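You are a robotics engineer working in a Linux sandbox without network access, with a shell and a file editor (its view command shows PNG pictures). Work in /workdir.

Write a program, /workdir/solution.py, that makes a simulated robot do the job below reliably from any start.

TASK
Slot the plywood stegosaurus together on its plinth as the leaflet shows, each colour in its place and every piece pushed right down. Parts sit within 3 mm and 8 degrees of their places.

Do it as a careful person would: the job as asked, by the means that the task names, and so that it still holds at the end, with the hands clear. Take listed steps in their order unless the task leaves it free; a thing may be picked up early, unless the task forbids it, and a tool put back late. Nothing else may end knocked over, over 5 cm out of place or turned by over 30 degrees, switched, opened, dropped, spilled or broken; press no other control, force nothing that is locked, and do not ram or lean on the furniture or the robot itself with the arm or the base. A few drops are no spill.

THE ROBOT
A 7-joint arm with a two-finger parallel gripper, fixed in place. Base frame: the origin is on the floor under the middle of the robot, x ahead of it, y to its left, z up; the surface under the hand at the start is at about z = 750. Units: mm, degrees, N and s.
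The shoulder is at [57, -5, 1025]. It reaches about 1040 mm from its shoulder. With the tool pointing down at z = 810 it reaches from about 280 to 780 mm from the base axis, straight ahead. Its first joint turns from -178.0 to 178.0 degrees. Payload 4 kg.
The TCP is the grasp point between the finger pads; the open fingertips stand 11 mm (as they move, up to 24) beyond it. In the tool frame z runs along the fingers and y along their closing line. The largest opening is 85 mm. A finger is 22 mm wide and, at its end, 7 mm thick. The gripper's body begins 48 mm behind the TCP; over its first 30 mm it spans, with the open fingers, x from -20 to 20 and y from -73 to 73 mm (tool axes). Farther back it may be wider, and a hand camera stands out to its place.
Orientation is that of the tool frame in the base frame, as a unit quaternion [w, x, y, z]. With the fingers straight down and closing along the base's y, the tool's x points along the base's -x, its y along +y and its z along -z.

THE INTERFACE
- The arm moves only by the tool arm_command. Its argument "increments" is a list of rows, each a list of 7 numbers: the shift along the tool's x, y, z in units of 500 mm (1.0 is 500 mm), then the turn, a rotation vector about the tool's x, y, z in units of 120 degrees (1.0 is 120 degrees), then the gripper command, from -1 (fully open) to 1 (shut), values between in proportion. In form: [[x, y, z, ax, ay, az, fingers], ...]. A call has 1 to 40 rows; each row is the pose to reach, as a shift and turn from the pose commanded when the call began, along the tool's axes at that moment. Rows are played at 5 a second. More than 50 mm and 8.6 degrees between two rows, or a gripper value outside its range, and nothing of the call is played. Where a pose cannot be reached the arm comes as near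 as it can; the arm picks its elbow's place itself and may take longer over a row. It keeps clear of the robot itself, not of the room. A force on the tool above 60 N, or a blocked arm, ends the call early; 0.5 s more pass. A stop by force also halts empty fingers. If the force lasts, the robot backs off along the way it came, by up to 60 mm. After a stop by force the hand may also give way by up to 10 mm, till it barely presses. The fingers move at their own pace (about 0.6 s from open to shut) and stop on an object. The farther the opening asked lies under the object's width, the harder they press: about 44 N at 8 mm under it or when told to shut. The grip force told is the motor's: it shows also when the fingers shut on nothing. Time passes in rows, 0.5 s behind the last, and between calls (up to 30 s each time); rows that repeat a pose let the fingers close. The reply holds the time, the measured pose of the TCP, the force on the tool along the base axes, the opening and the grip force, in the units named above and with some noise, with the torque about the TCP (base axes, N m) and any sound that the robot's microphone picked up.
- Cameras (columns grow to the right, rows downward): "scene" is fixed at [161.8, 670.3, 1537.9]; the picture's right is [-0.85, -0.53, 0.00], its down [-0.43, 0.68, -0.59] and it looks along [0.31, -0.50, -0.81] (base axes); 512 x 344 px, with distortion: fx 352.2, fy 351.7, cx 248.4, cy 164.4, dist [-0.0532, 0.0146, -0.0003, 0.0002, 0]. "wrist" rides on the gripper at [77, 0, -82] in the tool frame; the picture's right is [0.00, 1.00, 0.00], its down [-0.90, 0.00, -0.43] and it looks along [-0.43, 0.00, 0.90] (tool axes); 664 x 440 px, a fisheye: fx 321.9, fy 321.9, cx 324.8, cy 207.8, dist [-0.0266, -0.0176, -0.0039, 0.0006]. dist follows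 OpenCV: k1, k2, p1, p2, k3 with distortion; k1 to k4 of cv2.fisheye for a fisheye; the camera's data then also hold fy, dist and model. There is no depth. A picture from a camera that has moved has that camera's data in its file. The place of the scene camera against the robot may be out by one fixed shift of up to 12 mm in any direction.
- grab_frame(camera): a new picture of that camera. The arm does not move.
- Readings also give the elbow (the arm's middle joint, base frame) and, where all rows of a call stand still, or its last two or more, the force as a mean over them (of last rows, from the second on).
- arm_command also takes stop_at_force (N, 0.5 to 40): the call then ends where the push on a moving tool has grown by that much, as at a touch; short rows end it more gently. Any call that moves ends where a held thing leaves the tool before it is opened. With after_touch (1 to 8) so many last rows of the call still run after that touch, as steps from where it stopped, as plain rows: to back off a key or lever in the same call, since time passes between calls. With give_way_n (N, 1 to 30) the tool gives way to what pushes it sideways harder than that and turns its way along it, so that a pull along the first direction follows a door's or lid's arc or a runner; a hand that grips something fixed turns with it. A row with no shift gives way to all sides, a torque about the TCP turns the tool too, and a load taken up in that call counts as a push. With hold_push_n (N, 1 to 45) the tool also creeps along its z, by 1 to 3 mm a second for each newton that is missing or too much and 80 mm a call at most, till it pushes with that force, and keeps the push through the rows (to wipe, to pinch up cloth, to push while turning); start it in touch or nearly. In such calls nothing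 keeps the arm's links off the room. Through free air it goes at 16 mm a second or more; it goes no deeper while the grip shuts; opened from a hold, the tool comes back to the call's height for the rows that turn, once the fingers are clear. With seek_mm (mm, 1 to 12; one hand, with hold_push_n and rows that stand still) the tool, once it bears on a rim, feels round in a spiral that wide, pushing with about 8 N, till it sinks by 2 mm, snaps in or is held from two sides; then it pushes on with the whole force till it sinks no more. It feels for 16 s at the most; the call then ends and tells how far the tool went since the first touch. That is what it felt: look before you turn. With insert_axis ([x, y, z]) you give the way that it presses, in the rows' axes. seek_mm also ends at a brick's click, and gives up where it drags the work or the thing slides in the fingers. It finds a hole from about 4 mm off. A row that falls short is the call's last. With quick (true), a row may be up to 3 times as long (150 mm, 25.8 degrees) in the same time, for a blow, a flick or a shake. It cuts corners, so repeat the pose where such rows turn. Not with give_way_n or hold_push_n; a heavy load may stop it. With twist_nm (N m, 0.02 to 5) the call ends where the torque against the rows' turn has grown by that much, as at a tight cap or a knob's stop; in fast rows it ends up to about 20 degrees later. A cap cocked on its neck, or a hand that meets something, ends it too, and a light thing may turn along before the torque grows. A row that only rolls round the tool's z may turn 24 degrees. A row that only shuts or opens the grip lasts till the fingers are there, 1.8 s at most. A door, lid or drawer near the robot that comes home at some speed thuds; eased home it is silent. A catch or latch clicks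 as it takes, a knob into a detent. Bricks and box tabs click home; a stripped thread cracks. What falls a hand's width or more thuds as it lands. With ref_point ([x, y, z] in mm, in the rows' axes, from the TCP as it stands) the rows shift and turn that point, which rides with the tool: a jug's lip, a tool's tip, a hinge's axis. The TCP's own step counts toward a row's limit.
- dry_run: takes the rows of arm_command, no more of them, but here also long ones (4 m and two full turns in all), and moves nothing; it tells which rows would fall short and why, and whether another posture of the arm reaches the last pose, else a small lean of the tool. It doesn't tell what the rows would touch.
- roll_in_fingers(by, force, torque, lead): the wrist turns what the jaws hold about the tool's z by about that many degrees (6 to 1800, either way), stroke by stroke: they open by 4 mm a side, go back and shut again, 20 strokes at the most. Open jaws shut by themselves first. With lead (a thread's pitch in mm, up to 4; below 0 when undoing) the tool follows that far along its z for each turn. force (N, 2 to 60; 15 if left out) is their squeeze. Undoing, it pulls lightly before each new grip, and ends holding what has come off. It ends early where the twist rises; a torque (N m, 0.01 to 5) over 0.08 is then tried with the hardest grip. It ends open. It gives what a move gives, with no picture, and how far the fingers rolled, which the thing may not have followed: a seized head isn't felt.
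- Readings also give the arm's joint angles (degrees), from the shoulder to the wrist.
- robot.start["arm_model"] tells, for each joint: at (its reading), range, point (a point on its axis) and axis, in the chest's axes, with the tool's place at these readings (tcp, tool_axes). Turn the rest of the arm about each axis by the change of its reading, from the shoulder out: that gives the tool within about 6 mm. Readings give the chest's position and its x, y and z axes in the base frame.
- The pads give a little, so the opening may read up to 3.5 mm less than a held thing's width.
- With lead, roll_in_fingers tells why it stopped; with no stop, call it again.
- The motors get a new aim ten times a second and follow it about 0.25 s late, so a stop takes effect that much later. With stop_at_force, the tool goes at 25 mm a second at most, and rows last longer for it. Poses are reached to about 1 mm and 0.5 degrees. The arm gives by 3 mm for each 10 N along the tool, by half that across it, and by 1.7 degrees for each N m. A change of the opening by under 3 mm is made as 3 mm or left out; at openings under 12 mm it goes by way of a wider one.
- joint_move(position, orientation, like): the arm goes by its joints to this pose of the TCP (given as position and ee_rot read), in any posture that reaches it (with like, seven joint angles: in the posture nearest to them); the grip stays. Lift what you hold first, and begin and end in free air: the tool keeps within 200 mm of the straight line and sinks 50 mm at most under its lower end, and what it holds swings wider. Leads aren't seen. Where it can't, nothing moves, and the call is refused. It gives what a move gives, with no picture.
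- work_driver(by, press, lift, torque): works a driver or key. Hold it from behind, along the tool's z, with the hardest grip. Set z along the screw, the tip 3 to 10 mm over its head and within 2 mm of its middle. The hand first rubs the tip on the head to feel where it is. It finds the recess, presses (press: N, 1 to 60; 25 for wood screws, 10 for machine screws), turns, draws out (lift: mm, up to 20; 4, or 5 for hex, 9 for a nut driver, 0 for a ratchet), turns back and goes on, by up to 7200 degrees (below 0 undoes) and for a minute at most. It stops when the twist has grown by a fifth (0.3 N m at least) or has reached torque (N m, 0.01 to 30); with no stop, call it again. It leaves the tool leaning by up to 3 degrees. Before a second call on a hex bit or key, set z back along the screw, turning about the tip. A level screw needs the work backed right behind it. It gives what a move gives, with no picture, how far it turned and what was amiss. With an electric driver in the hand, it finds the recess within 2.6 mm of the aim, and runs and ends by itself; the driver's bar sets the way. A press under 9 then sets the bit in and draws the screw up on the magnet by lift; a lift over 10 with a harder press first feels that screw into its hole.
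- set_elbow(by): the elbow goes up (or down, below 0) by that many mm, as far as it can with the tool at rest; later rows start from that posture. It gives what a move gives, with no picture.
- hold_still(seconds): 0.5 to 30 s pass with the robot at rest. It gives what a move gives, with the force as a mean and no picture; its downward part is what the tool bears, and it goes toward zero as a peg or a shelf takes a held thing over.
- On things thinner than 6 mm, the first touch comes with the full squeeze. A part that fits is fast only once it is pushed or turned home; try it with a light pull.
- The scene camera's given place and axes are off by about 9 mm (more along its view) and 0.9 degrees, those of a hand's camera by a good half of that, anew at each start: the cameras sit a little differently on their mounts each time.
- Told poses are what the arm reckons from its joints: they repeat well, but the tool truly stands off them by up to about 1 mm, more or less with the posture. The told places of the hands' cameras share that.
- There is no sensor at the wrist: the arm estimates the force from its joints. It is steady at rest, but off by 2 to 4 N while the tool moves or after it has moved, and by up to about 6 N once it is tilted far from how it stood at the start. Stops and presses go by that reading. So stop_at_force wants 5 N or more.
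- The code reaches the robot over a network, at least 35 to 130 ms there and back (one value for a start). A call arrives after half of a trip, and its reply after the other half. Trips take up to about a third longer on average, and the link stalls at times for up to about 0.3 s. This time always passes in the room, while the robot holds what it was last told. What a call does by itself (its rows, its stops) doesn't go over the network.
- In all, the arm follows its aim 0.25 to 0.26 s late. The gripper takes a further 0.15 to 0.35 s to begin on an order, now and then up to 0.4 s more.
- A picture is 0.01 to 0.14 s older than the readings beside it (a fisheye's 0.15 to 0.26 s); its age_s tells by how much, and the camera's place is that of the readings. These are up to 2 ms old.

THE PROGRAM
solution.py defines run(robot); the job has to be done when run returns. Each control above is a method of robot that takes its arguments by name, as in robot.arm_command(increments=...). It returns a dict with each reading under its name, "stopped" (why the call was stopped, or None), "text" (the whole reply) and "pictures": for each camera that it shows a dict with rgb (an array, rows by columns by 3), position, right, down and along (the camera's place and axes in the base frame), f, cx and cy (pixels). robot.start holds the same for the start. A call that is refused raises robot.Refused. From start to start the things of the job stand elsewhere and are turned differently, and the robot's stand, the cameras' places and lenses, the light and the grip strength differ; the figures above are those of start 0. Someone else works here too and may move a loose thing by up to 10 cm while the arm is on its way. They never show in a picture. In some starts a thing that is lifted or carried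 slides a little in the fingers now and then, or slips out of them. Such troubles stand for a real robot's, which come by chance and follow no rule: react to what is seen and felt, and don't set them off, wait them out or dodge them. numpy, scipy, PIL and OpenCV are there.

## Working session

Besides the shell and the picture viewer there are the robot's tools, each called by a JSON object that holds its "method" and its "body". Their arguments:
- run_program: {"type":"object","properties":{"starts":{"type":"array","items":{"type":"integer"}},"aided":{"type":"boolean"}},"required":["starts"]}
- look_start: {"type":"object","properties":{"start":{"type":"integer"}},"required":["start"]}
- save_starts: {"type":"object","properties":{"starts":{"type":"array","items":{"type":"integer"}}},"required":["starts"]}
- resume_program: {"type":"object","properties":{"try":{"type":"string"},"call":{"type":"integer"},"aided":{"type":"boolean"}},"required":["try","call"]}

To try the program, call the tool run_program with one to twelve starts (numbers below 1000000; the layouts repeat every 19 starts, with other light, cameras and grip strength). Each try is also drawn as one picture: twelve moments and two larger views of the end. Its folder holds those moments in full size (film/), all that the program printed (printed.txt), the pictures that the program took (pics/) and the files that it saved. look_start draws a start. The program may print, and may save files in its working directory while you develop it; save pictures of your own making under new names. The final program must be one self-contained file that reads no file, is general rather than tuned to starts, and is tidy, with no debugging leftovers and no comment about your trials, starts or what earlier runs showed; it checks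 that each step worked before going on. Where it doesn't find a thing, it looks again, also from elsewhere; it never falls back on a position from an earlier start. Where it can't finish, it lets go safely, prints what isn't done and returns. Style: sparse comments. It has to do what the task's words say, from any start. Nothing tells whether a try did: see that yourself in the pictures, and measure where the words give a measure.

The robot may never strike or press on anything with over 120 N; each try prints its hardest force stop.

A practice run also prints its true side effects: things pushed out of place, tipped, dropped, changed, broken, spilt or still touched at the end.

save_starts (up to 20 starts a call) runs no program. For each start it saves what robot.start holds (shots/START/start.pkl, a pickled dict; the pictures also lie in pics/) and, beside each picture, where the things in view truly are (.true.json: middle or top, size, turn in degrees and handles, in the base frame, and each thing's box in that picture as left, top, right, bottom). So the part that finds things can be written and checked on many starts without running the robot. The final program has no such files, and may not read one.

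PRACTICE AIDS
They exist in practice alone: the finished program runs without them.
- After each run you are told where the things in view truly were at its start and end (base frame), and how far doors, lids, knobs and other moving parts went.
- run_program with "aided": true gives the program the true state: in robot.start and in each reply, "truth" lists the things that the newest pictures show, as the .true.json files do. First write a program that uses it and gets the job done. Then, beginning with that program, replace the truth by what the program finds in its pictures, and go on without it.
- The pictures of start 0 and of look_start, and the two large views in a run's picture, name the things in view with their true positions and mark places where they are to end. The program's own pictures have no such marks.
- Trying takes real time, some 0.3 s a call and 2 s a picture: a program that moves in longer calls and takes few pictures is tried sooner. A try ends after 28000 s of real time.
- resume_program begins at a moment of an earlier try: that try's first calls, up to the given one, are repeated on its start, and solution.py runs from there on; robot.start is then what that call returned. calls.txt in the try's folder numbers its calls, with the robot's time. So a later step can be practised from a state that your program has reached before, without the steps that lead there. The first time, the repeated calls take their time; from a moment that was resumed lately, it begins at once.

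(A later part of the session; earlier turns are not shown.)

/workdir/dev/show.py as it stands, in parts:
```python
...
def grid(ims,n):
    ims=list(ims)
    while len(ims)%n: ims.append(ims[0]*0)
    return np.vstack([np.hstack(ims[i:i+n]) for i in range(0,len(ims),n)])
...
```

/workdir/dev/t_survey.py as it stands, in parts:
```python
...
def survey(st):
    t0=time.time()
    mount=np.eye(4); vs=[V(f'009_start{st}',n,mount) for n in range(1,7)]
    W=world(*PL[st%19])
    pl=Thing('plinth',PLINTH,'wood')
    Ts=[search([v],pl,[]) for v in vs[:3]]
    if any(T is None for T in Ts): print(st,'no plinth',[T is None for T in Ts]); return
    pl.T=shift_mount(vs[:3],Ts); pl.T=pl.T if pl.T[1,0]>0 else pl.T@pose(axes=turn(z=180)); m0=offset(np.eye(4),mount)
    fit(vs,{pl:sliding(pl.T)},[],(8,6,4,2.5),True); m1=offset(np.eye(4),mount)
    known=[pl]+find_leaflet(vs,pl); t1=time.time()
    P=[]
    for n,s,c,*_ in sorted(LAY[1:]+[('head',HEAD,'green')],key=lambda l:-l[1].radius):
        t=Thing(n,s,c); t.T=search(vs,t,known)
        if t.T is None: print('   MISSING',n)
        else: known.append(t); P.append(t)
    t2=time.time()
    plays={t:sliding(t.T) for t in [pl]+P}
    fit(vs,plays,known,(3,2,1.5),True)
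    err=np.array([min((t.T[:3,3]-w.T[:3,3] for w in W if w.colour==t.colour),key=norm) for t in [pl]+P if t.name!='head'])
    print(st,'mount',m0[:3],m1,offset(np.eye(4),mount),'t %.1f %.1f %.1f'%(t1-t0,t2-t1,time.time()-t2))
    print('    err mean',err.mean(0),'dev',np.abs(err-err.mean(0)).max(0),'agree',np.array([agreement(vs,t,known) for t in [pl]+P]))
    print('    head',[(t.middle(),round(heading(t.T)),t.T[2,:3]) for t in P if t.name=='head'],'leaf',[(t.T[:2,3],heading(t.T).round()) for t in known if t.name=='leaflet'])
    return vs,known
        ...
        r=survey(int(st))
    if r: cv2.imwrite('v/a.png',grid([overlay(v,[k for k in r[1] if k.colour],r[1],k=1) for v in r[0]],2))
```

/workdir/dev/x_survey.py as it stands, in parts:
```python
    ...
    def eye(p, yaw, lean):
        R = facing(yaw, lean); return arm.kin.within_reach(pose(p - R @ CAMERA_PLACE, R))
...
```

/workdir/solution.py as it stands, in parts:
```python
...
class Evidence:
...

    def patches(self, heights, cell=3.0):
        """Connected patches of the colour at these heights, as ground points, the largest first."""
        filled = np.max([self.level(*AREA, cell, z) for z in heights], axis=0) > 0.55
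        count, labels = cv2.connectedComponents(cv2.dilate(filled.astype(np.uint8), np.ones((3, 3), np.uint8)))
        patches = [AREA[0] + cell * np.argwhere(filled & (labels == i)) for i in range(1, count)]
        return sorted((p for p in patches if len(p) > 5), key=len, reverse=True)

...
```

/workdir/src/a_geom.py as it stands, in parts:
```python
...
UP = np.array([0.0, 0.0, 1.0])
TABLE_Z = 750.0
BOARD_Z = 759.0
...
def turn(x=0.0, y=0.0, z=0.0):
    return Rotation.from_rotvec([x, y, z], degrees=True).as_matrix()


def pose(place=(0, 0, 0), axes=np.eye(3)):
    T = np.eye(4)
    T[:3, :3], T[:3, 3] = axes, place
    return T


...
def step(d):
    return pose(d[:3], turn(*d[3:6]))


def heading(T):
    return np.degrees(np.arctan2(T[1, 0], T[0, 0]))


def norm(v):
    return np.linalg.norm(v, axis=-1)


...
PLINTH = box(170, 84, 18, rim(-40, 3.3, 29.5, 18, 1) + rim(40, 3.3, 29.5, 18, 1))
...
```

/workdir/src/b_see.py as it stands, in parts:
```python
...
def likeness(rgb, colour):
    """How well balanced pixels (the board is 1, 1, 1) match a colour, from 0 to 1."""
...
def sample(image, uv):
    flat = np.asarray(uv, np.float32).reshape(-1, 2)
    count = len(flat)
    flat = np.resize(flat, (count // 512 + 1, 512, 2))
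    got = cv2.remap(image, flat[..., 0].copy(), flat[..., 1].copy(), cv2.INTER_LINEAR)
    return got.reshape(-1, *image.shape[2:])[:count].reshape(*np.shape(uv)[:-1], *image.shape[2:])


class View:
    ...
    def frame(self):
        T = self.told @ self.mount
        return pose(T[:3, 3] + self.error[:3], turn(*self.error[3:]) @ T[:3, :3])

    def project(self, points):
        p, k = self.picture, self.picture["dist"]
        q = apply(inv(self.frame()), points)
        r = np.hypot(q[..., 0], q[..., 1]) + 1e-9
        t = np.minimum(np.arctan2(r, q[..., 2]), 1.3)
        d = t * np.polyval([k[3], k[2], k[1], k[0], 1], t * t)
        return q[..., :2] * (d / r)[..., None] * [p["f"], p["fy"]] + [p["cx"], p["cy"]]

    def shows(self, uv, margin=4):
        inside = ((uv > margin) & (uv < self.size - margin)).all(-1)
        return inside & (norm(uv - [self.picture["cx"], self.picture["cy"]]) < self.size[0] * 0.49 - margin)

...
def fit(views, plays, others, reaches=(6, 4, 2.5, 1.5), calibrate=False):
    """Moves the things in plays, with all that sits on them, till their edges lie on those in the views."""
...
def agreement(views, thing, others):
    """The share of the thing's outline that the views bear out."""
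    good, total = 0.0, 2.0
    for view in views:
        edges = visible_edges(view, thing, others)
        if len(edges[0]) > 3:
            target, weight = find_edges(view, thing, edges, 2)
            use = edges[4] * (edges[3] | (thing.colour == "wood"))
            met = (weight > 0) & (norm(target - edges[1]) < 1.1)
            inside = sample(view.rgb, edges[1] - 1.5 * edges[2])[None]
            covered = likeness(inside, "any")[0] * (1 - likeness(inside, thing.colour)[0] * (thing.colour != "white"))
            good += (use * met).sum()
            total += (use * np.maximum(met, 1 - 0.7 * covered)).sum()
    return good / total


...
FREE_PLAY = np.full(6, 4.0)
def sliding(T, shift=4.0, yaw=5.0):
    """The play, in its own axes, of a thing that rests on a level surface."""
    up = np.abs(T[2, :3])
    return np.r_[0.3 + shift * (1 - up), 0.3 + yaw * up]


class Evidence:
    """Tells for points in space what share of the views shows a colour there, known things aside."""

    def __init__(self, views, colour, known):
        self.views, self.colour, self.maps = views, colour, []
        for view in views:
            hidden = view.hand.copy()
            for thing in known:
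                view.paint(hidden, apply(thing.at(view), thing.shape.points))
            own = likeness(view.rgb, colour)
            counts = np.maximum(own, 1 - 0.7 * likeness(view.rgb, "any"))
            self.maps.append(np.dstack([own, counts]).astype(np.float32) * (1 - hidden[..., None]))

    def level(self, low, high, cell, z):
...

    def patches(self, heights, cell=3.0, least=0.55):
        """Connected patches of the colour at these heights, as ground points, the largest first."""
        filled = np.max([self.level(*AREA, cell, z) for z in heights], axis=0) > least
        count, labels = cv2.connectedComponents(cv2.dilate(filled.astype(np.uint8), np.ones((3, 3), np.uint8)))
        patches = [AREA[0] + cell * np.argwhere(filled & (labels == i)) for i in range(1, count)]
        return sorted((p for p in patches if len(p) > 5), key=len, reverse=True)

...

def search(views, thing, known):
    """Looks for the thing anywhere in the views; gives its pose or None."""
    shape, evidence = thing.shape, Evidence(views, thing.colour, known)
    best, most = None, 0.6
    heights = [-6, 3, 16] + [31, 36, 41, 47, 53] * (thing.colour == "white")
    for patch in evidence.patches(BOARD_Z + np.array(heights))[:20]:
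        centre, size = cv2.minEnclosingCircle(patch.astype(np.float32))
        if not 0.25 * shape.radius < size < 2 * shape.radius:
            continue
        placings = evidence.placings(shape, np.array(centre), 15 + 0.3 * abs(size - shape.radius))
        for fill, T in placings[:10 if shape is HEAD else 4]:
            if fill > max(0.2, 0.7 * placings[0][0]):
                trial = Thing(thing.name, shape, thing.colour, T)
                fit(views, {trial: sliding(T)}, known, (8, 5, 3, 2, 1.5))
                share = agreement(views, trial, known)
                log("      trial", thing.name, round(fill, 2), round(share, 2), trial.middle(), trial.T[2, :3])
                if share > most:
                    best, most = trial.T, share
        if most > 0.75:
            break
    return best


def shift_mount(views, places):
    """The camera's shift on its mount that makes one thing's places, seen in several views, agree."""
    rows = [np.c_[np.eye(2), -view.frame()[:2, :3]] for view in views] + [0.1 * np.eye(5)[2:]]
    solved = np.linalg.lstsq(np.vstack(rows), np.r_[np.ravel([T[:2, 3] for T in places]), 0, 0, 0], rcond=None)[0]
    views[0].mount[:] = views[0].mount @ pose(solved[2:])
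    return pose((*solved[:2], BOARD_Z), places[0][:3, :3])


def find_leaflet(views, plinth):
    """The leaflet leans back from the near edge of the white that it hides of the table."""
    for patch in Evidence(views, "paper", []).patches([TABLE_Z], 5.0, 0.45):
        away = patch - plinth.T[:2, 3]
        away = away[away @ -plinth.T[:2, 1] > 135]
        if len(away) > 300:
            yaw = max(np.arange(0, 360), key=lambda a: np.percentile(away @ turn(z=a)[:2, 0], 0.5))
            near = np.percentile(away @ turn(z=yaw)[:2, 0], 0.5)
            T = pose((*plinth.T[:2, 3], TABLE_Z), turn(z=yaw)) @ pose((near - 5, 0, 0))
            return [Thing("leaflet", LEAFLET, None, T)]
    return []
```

View /workdir/v/a.png

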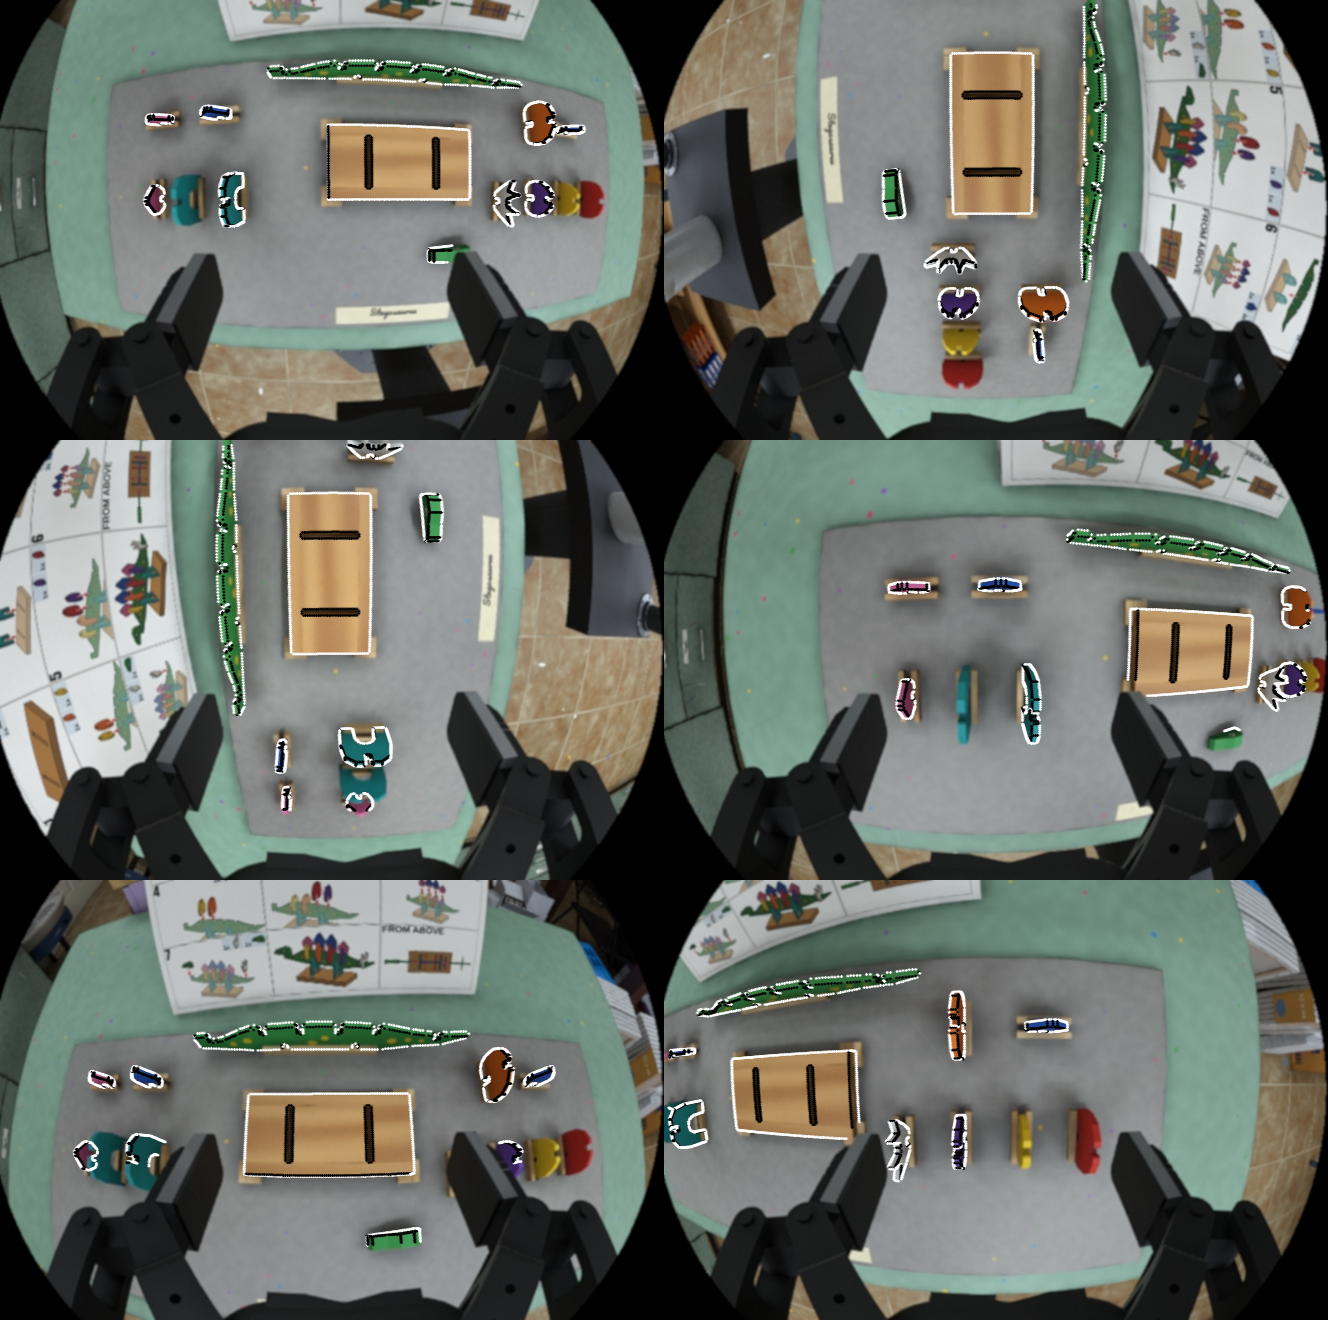

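```bash
cd /workdir; python - <<'EOF'
s=open('/workdir/src/b_see.py').read()
s=s.replace('''"""Tells for points in space what share of the views shows a colour there, known things aside."""''','''"""Tells for points in space how well all views bear out a colour there, known things aside."""''')
s=s.replace('''            counts = np.maximum(own, 1 - 0.7 * likeness(view.rgb, "any"))
            self.maps.append(np.dstack([own, counts]).astype(np.float32) * (1 - hidden[..., None]))''','''            against = (1 - own) * (1 - 0.75 * likeness(view.rgb, "any")) * (0.4 if colour in ("white", "paper") else 0.8)
            self.maps.append(np.dstack([own, against]).astype(np.float32) * (1 - hidden[..., None]))''')
s=s.replace('''        total = 0.0
        for view, image in zip(self.views, self.maps):
            uv = view.project(points)
            total = total + sample(image, uv) * view.shows(uv)[..., None]
        return total[..., 0] / (total[..., 1] + 0.08 * len(self.views))''','''        support, unopposed = 0.0, 1.0
        for view, image in zip(self.views, self.maps):
            uv = view.project(points)
            own, against = np.moveaxis(sample(image, uv), -1, 0) * view.shows(uv)
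            support, unopposed = support + own, unopposed * (1 - against)
        return np.minimum(support / min(len(self.views), 2), 1) * unopposed''')
s=s.replace("cell=3.0, least=0.55)","cell=3.0)").replace("axis=0) > least","axis=0) > 0.4").replace(", 5.0, 0.45)",", 5.0)")
s=s.replace('''as ground points, the largest first."""''','''as ground points."""''')
s=s.replace("return sorted((p for p in patches if len(p) > 5), key=len, reverse=True)","return [p for p in patches if len(p) > 5]")
s=s.replace('''def search(views, thing, known):
    """Looks for the thing anywhere in the views; gives its pose or None."""''','''def search(views, thing, known, near):
    """Looks for the thing anywhere in the views, from near outward; gives its pose or None."""''')
s=s.replace('''    for patch in evidence.patches(BOARD_Z + np.array(heights))[:20]:
        centre, size = cv2.minEnclosingCircle(patch.astype(np.float32))
        if not 0.25 * shape.radius < size < 2 * shape.radius:
            continue
''','''    circles = [cv2.minEnclosingCircle(p.astype(np.float32)) for p in evidence.patches(BOARD_Z + np.array(heights))]
    circles = [c for c in circles if (0.8 if shape is PLINTH else 0.25) < c[1] / shape.radius < 2]
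    for centre, size in sorted(circles, key=lambda c: norm(c[0] - near[:2]))[:8]:
''')
s=s.replace("fit(views, {trial: sliding(T)}, known, (8","fit(views, {trial: FREE_PLAY if shape is PLINTH else sliding(T)}, known, (8")
s=s.replace('''    rows = [np.c_[np.eye(2), -view.frame()[:2, :3]] for view in views] + [0.1 * np.eye(5)[2:]]
    solved = np.linalg.lstsq(np.vstack(rows), np.r_[np.ravel([T[:2, 3] for T in places]), 0, 0, 0], rcond=None)[0]
''','''    rows = [np.c_[np.eye(3, 2), -view.frame()[:3, :3]] for view in views]
    solved = np.linalg.lstsq(np.vstack(rows), np.ravel([T[:3, 3] - BOARD_Z * UP for T in places]), rcond=None)[0]
''')
s=s.replace('''    return pose((*solved[:2], BOARD_Z), places[0][:3, :3])''','''    return pose((*solved[:2], BOARD_Z), turn(z=heading(places[0]) % 180))''')
s=s.replace('''    for patch in Evidence(views, "paper", []).patches([TABLE_Z], 5.0):''','''    for patch in sorted(Evidence(views, "paper", []).patches([TABLE_Z], 5.0), key=len, reverse=True):''')
open('/workdir/src/b_see.py','w').write(s)
s=open('/workdir/dev/t_survey.py').read()
s=s.replace("search([v],pl,[])","search([v],pl,[],v.tool[:3,3])").replace("search(vs,t,known)","search(vs,t,known,pl.T[:3,3])").replace("cv2.imwrite('v/a.png'","cv2.imwrite('v/s.png'")
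open('/workdir/dev/t_survey.py','w').write(s)
EOF
(python -m dev.t_survey 0,1,4,7,11,12 q > v/o1.txt 2>&1 &  python -m dev.t_survey 13,15,17,33,41,60 q > v/o2.txt 2>&1; wait); cat v/o1.txt v/o2.txt | sed 's/np.float64//g; s/array//g'
```

```text
   MISSING leg2
   MISSING red
   MISSING purple
0 mount [-10.38   7.28  -2.69] [-11.48   3.36  -3.52  -0.64   0.19   0.03] [-11.7    3.91  -3.14  -0.54   0.22   0.03] t 0.6 7.9 0.4
    err mean [ 0.31 -0.01  0.05] dev [0.37 0.39 0.37] agree [0.97 0.86 0.77 0.86 0.83 0.82 0.89 0.89 0.95 0.84 0.91]
    head [(([385.82, 537.69, 772.08]), 151, ([0., 0., 1.]))] leaf [(([706.94, 231.99]), (-4.0))]
   MISSING leg2
   MISSING red
1 mount [ 3.39  1.05 -8.66] [ 4.    1.91 -8.16  0.17 -0.04 -0.33] [ 3.94  3.37 -7.79  0.43 -0.03 -0.35] t 0.6 8.4 0.5
    err mean [-0.47  0.07  0.01] dev [0.25 0.24 0.27] agree [0.97 0.8  0.77 0.84 0.83 0.84 0.76 0.85 0.83 0.94 0.83 0.8 ]
    head [(([698.94, 288.84, 771.89]), -84, ([0., 0., 1.]))] leaf [(([800.89, 207.78]), (4.0))]
   MISSING leg2
   MISSING red
4 mount [1.13 1.2  0.09] [ 0.01 -0.65 -0.1  -0.28  0.3  -0.57] [-0.1  -0.13 -0.03 -0.18  0.31 -0.58] t 0.6 8.4 0.5
    err mean [ 0.39 -0.67 -0.04] dev [0.67 0.33 0.33] agree [0.97 0.78 0.78 0.81 0.8  0.8  0.76 0.88 0.82 0.93 0.86 0.89]
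    head [(([726.96, 194.2 , 757.36]), -109, ([-0., -1.,  0.]))] leaf [(([777.5 , 247.98]), (1.0))]
   MISSING leg2
7 mount [ 1.84  4.41 -1.29] [ 0.08  0.   -2.75 -0.74  0.28 -0.05] [ 0.16  0.83 -2.47 -0.59  0.26 -0.07] t 0.6 9.0 0.6
    err mean [1.25 1.57 0.06] dev [1.1  0.71 0.57] agree [0.98 0.83 0.81 0.85 0.84 0.82 0.88 0.73 0.87 0.85 0.96 0.87 0.81]
    head [(([485.9 , 222.62, 772.01]), -108, ([ 0., -0.,  1.]))] leaf [(([740.8 , 293.73]), (-1.0))]
   MISSING leg2
11 mount [  7.75  -1.52 -12.14] [  5.52  -5.47 -13.14  -0.62   0.33   0.09] [  5.48  -3.83 -13.02  -0.34   0.34   0.1 ] t 0.6 8.6 0.5
    err mean [ 0.28 -0.75  0.01] dev [0.61 0.33 0.26] agree [0.97 0.83 0.77 0.83 0.79 0.86 0.85 0.71 0.82 0.82 0.97 0.84 0.78]
    head [(([572.83, 307.76, 772.02]), -3, ([-0., -0.,  1.]))] leaf [(([812.4 , 150.97]), (2.0))]
   MISSING leg2
12 mount [1.88 8.43 1.76] [ 0.54  5.27  1.48 -0.56  0.07  0.62] [ 0.34  5.67  1.68 -0.48  0.1   0.62] t 0.6 8.1 0.5
    err mean [-0.22 -0.66 -0.01] dev [0.24 0.31 0.21] agree [0.97 0.78 0.78 0.86 0.82 0.83 0.86 0.84 0.87 0.83 0.97 0.85 0.74]
    head [(([425.95, 413.49, 771.95]), -141, ([ 0., -0.,  1.]))] leaf [(([780.  , 344.43]), (0.0))]
   MISSING leg2
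   MISSING red
13 mount [-8.24  3.16 -2.99] [-5.99 -0.42 -3.81 -0.55 -0.37  0.02] [-6.47  0.18 -3.53 -0.44 -0.3   0.03] t 0.6 8.3 0.5
    err mean [ 1.15  1.22 -0.04] dev [0.34 0.35 0.62] agree [0.97 0.8  0.77 0.82 0.83 0.84 0.77 0.87 0.84 0.96 0.85 0.8 ]
    head [(([592.53, 311.64, 772.29]), 1, ([-0.,  0.,  1.]))] leaf [(([749.88, 168.23]), (7.0))]
   MISSING leg2
15 mount [10.08 -1.07 -8.62] [ 6.52 -3.39 -9.76 -0.37  0.64 -0.26] [ 6.58 -2.69 -9.65 -0.24  0.63 -0.26] t 0.6 8.6 0.5
    err mean [-0.92 -1.15 -0.02] dev [0.84 0.58 0.35] agree [0.96 0.79 0.79 0.87 0.82 0.79 0.8  0.71 0.83 0.82 0.82 0.78 0.78]
    head [(([492.84, 413.31, 768.02]), -174, ([-0.42,  0.  , -0.91]))] leaf [(([775.  , 243.74]), (0.0))]
   MISSING leg2
   MISSING red
17 mount [-3.17  1.67 -9.47] [-2.67  2.02 -9.77  0.06 -0.07  0.07] [-3.05  3.23 -9.51  0.28 -0.02  0.07] t 0.6 8.7 0.5
    err mean [-0.1   0.38 -0.06] dev [0.29 0.36 0.27] agree [0.97 0.82 0.75 0.8  0.82 0.69 0.73 0.87 0.8  0.95 0.87 0.8 ]
    head [(([653.14, 314.12, 772.23]), 161, ([ 0., -0.,  1.]))] leaf []
   MISSING leg2
   MISSING red
   MISSING purple
33 mount [-3.92  7.27  3.96] [-2.7   5.44  3.84 -0.25 -0.26  0.26] [-2.67  6.09  4.06 -0.12 -0.26  0.27] t 0.6 8.3 0.5
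    err mean [-0.59 -0.57 -0.05] dev [0.29 0.47 0.34] agree [0.96 0.75 0.75 0.82 0.76 0.79 0.84 0.82 0.95 0.79 0.71]
    head [(([459.54,  79.72, 771.91]), 94, ([-0.,  0.,  1.]))] leaf [(([749.04, 156.89]), (4.0))]
   MISSING leg2
41 mount [ 0.43  4.98 -8.96] [ 0.29  3.21 -9.49 -0.27  0.07 -0.26] [ 0.08  3.79 -9.32 -0.16  0.1  -0.28] t 0.6 8.9 0.5
    err mean [-0.14 -0.23 -0.02] dev [0.57 0.4  0.22] agree [0.98 0.83 0.74 0.83 0.83 0.79 0.85 0.74 0.87 0.83 0.93 0.87 0.8 ]
    head [(([402.96, 507.68, 772.14]), -163, ([ 0., -0.,  1.]))] leaf [(([691.42, 229.92]), (-5.0))]
   MISSING leg2
60 mount [  1.89   5.02 -10.08] [  3.19   1.23 -11.03  -0.59  -0.17  -0.13] [  2.83   1.97 -10.83  -0.46  -0.11  -0.15] t 0.6 8.4 0.5
    err mean [ 0.14 -0.32 -0.04] dev [0.56 0.24 0.43] agree [0.97 0.85 0.78 0.87 0.81 0.85 0.86 0.77 0.91 0.88 0.96 0.88 0.82]
    head [(([403.69, 507.53, 772.13]), -163, ([ 0., -0.,  1.]))] leaf [(([690.39, 229.82]), (-5.0))]
```

```bash
cd /workdir; python -m dev.t_survey 1 | grep -E "leg|red|mount|err"; python -c "
from dev.lib import *
mount=step(np.r_[3.94,3.37,-7.79,0.43,-0.03,-0.35]); vs=[V('009_start1',n,mount) for n in range(1,7)]
ims=[]
for c,ctr in (('teal',(580,440)),('red',(580,-105))):
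    e=Evidence(vs,c,[]); ctr=np.array(ctr)
    ims+=[up(np.uint8(255*e.level(ctr-70,ctr+70,1.,z)),1.5) for z in (753,762,775,790,805,820)]
    for v in vs:
        e=Evidence([v],c,[]); ims+=[up(np.uint8(255*e.level(ctr-70,ctr+70,1.,790)),1.5)]
cv2.imwrite('v/a.png',grid(ims,6))
"
```

```text
      trial leg1 0.69 0.77 [579.44 440.22 795.27] [ 0. -0.  1.]
      trial leg1 0.69 0.77 [579.43 440.22 795.27] [-0.  0.  1.]
      trial leg1 0.6 0.52 [579.27 441.1  786.2 ] [-0.  0.  1.]
      trial leg1 0.59 0.52 [579.23 441.07 786.2 ] [ 0. -0.  1.]
   MISSING leg2
      trial red 0.5 0.33 [ 579.18 -134.92  762.  ] [-0.  1.  0.]
      trial red 0.44 0.34 [ 579.26 -142.37  753.02] [-0.  1.  0.]
      trial red 0.42 0.58 [ 579.79 -115.46  781.98] [0. 0. 1.]
      trial red 0.42 0.53 [ 580.53 -116.14  781.98] [-0. -0.  1.]
   MISSING red
1 mount [ 3.39  1.05 -8.66] [ 4.    1.91 -8.16  0.17 -0.04 -0.33] [ 3.94  3.37 -7.79  0.43 -0.03 -0.35] t 0.6 8.1 0.5
    err mean [-0.47  0.07  0.01] dev [0.25 0.24 0.27] agree [0.97 0.8  0.77 0.84 0.83 0.84 0.76 0.85 0.83 0.94 0.83 0.8 ]
```

View /workdir/v/a.png

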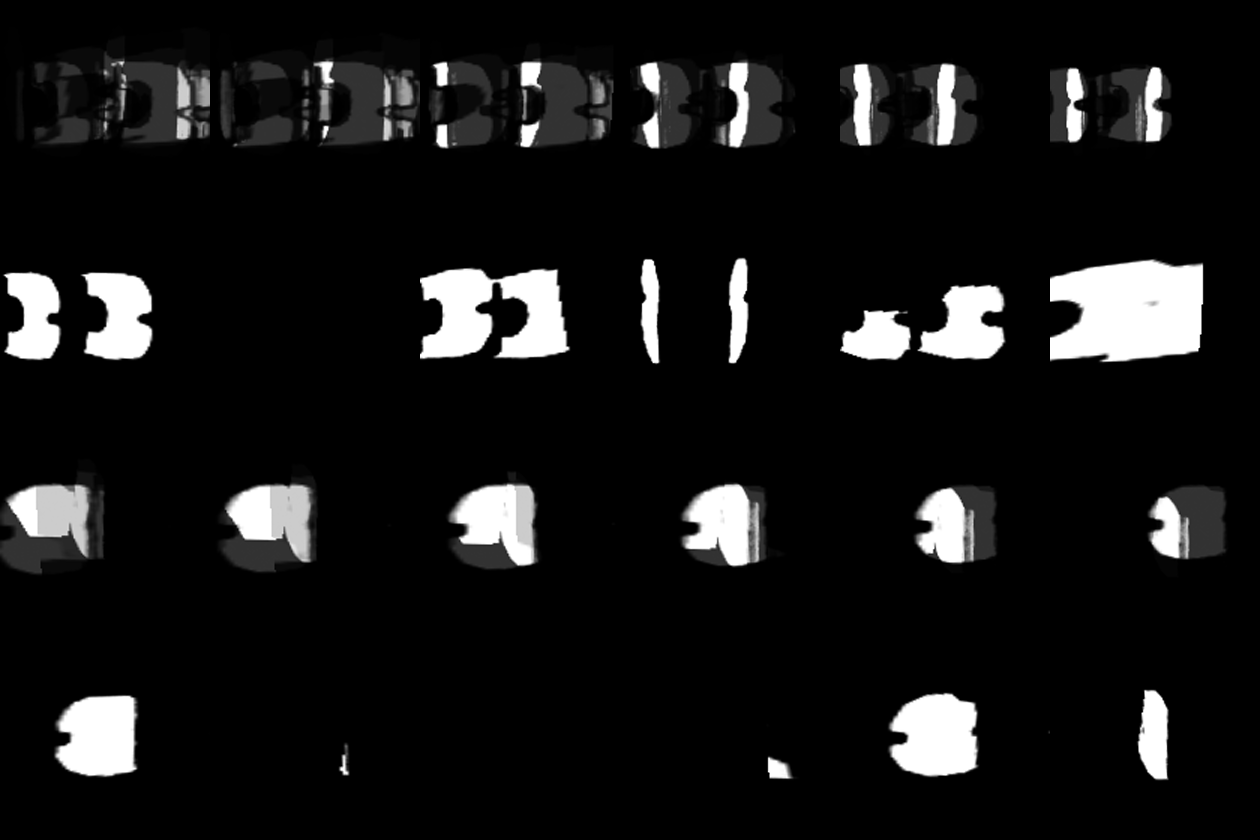

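```bash
cd /workdir; python - <<'EOF'
s=open('/workdir/src/b_see.py').read()
a=s.index("    heights = [-6, 3, 16]"); b=s.index("        for fill, T in placings")
s=s[:a]+'''    upright = np.arange(31, 54, 5) if thing.colour == "white" else shape.high[2] * np.array([0.45, 0.6])
    spots = []
    for heights in (BOARD_Z + upright, [TABLE_Z + 3, BOARD_Z + 3]):
        circles = [cv2.minEnclosingCircle(p.astype(np.float32)) for p in evidence.patches(heights)]
        circles = [c for c in circles if (0.8 if shape is PLINTH else 0.25) < c[1] / shape.radius < 2]
        spots += sorted(circles, key=lambda c: norm(c[0] - near[:2]))[:5]
    for centre, size in sorted(spots, key=lambda c: norm(c[0] - near[:2]) // 150):
        placings = evidence.placings(shape, np.array(centre), 16 + 0.4 * abs(size - shape.radius))
'''+s[b:]
s=s.replace("        if most > 0.75:","        if most > 0.72:")
open('/workdir/src/b_see.py','w').write(s)
EOF
(python -m dev.t_survey 0,1,4,7,11,12 q > v/o1.txt 2>&1 &  python -m dev.t_survey 13,15,17,33,41,60 q > v/o2.txt 2>&1; wait); cat v/o1.txt v/o2.txt | sed 's/np.float64//g; s/array//g' | grep -v mount | cut -c1-150;  python -m dev.t_survey 15 | grep head; python -c "
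from dev.lib import *
mount=step(np.r_[-3.05,3.23,-9.51,0.28,-0.02,0.07]); vs=[V('009_start17',n,mount) for n in range(1,7)]
cv2.imwrite('v/a.png',up(grid([bgr(v) for v in vs[:5:2]]+[np.dstack([np.uint8(255*likeness(v.rgb,'paper'))]*3) for v in vs[:5:2]],3),.6))
"
```

```text
    err mean [ 0.28 -0.01  0.07] dev [0.4  0.39 0.37] agree [0.97 0.86 0.86 0.85 0.86 0.8  0.84 0.85 0.77 0.89 0.89 0.95 0.91 0.84]
    head [(([385.79, 537.73, 772.1 ]), 151, ([0., 0., 1.]))] leaf [(([706.94, 231.99]), (-4.0))]
    err mean [-0.48  0.03  0.03] dev [0.26 0.49 0.29] agree [0.97 0.79 0.84 0.87 0.83 0.81 0.83 0.84 0.76 0.85 0.83 0.95 0.83 0.8 ]
    head [(([698.94, 288.84, 771.89]), -84, ([0., 0., 1.]))] leaf [(([800.89, 207.78]), (4.0))]
    err mean [ 0.38 -0.69 -0.04] dev [0.7  0.32 0.34] agree [0.97 0.78 0.84 0.87 0.81 0.84 0.8  0.8  0.77 0.88 0.83 0.94 0.89 0.86]
    head [(([726.96, 194.2 , 757.36]), -109, ([-0., -1.,  0.]))] leaf [(([777.5 , 247.98]), (1.0))]
    err mean [1.2  1.57 0.1 ] dev [1.02 0.69 0.54] agree [0.98 0.83 0.84 0.93 0.85 0.84 0.82 0.88 0.73 0.87 0.85 0.96 0.87 0.82]
    head [(([485.91, 222.62, 772.01]), -108, ([ 0., -0.,  1.]))] leaf [(([740.8 , 293.73]), (-1.0))]
    err mean [ 0.29 -0.74  0.02] dev [0.58 0.37 0.25] agree [0.97 0.83 0.84 0.86 0.84 0.79 0.86 0.85 0.71 0.83 0.82 0.97 0.84 0.78]
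    head [(([572.82, 307.77, 772.01]), -3, ([-0., -0.,  1.]))] leaf [(([812.4 , 150.97]), (2.0))]
    err mean [-0.19 -0.65  0.01] dev [0.21 0.29 0.24] agree [0.96 0.78 0.82 0.92 0.86 0.82 0.83 0.86 0.83 0.87 0.83 0.84 0.86 0.74]
    head [(([423.58, 415.79, 759.8 ]), -144, ([-0.42,  0.02, -0.91]))] leaf [(([780.  , 344.43]), (0.0))]
    err mean [1.15 1.19 0.  ] dev [0.34 0.62 0.6 ] agree [0.97 0.8  0.84 0.85 0.82 0.86 0.83 0.83 0.77 0.88 0.84 0.96 0.84 0.82]
    head [(([592.52, 311.64, 772.3 ]), 1, ([-0.,  0.,  1.]))] leaf [(([749.88, 168.23]), (7.0))]
    err mean [-0.82 -1.14 -0.01] dev [1.34 0.58 0.33] agree [0.96 0.79 0.82 0.87 0.87 0.82 0.79 0.81 0.72 0.83 0.82 0.81 0.77 0.79]
    head [(([492.88, 413.31, 768.11]), -174, ([-0.42,  0.  , -0.91]))] leaf [(([775.  , 243.74]), (0.0))]
    err mean [-0.1   0.35 -0.03] dev [0.29 0.36 0.31] agree [0.97 0.82 0.81 0.86 0.8  0.82 0.82 0.69 0.73 0.86 0.8  0.95 0.87 0.8 ]
    head [(([653.14, 314.13, 772.24]), 161, ([ 0., -0.,  1.]))] leaf []
    err mean [-0.59 -0.58 -0.06] dev [0.3  0.42 0.38] agree [0.96 0.75 0.81 0.85 0.82 0.82 0.75 0.82 0.72 0.84 0.82 0.95 0.78 0.71]
    head [(([459.5 ,  79.67, 771.91]), 95, ([-0.,  0.,  1.]))] leaf [(([749.04, 156.89]), (4.0))]
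    err mean [-0.14 -0.23  0.  ] dev [0.56 0.39 0.24] agree [0.98 0.83 0.84 0.85 0.83 0.83 0.79 0.85 0.74 0.87 0.83 0.93 0.87 0.8 ]
    head [(([402.95, 507.7 , 772.14]), -163, ([ 0., -0.,  1.]))] leaf [(([691.42, 229.92]), (-5.0))]
    err mean [ 0.16 -0.31 -0.01] dev [0.54 0.24 0.45] agree [0.97 0.85 0.86 0.88 0.87 0.8  0.85 0.86 0.77 0.91 0.88 0.96 0.88 0.84]
    head [(([403.68, 507.52, 772.15]), -163, ([ 0., -0.,  1.]))] leaf [(([690.39, 229.82]), (-5.0))]
      trial head 0.46 0.33 [502.94 419.39 776.51] [ 1. -0.  0.]
      trial head 0.44 0.83 [492.9  413.21 768.15] [-0.42 -0.   -0.91]
      trial head 0.42 0.19 [510.13 415.49 776.51] [1. 0. 0.]
      trial head 0.42 0.44 [511.61 415.14 771.95] [-0. -0. -1.]
      trial head 0.42 0.42 [505.01 414.67 772.09] [0. 0. 1.]
      trial head 0.41 0.16 [510.42 413.2  768.4 ] [-0.42 -0.02 -0.91]
      trial head 0.4 0.46 [511.98 415.48 772.04] [-0.  0.  1.]
      trial head 0.4 0.56 [492.13 411.48 771.93] [-0. -0. -1.]
      trial head 0.4 0.46 [491.1  415.97 760.43] [-0.42 -0.   -0.91]
      trial head 0.39 0.48 [492.83 412.93 763.04] [ 0. -0. -1.]
    head [(array([492.88, 413.31, 768.11]), -174, array([-0.42,  0.  , -0.91]))] leaf [(array([775.  , 243.74]), np.float64(0.0))]
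```

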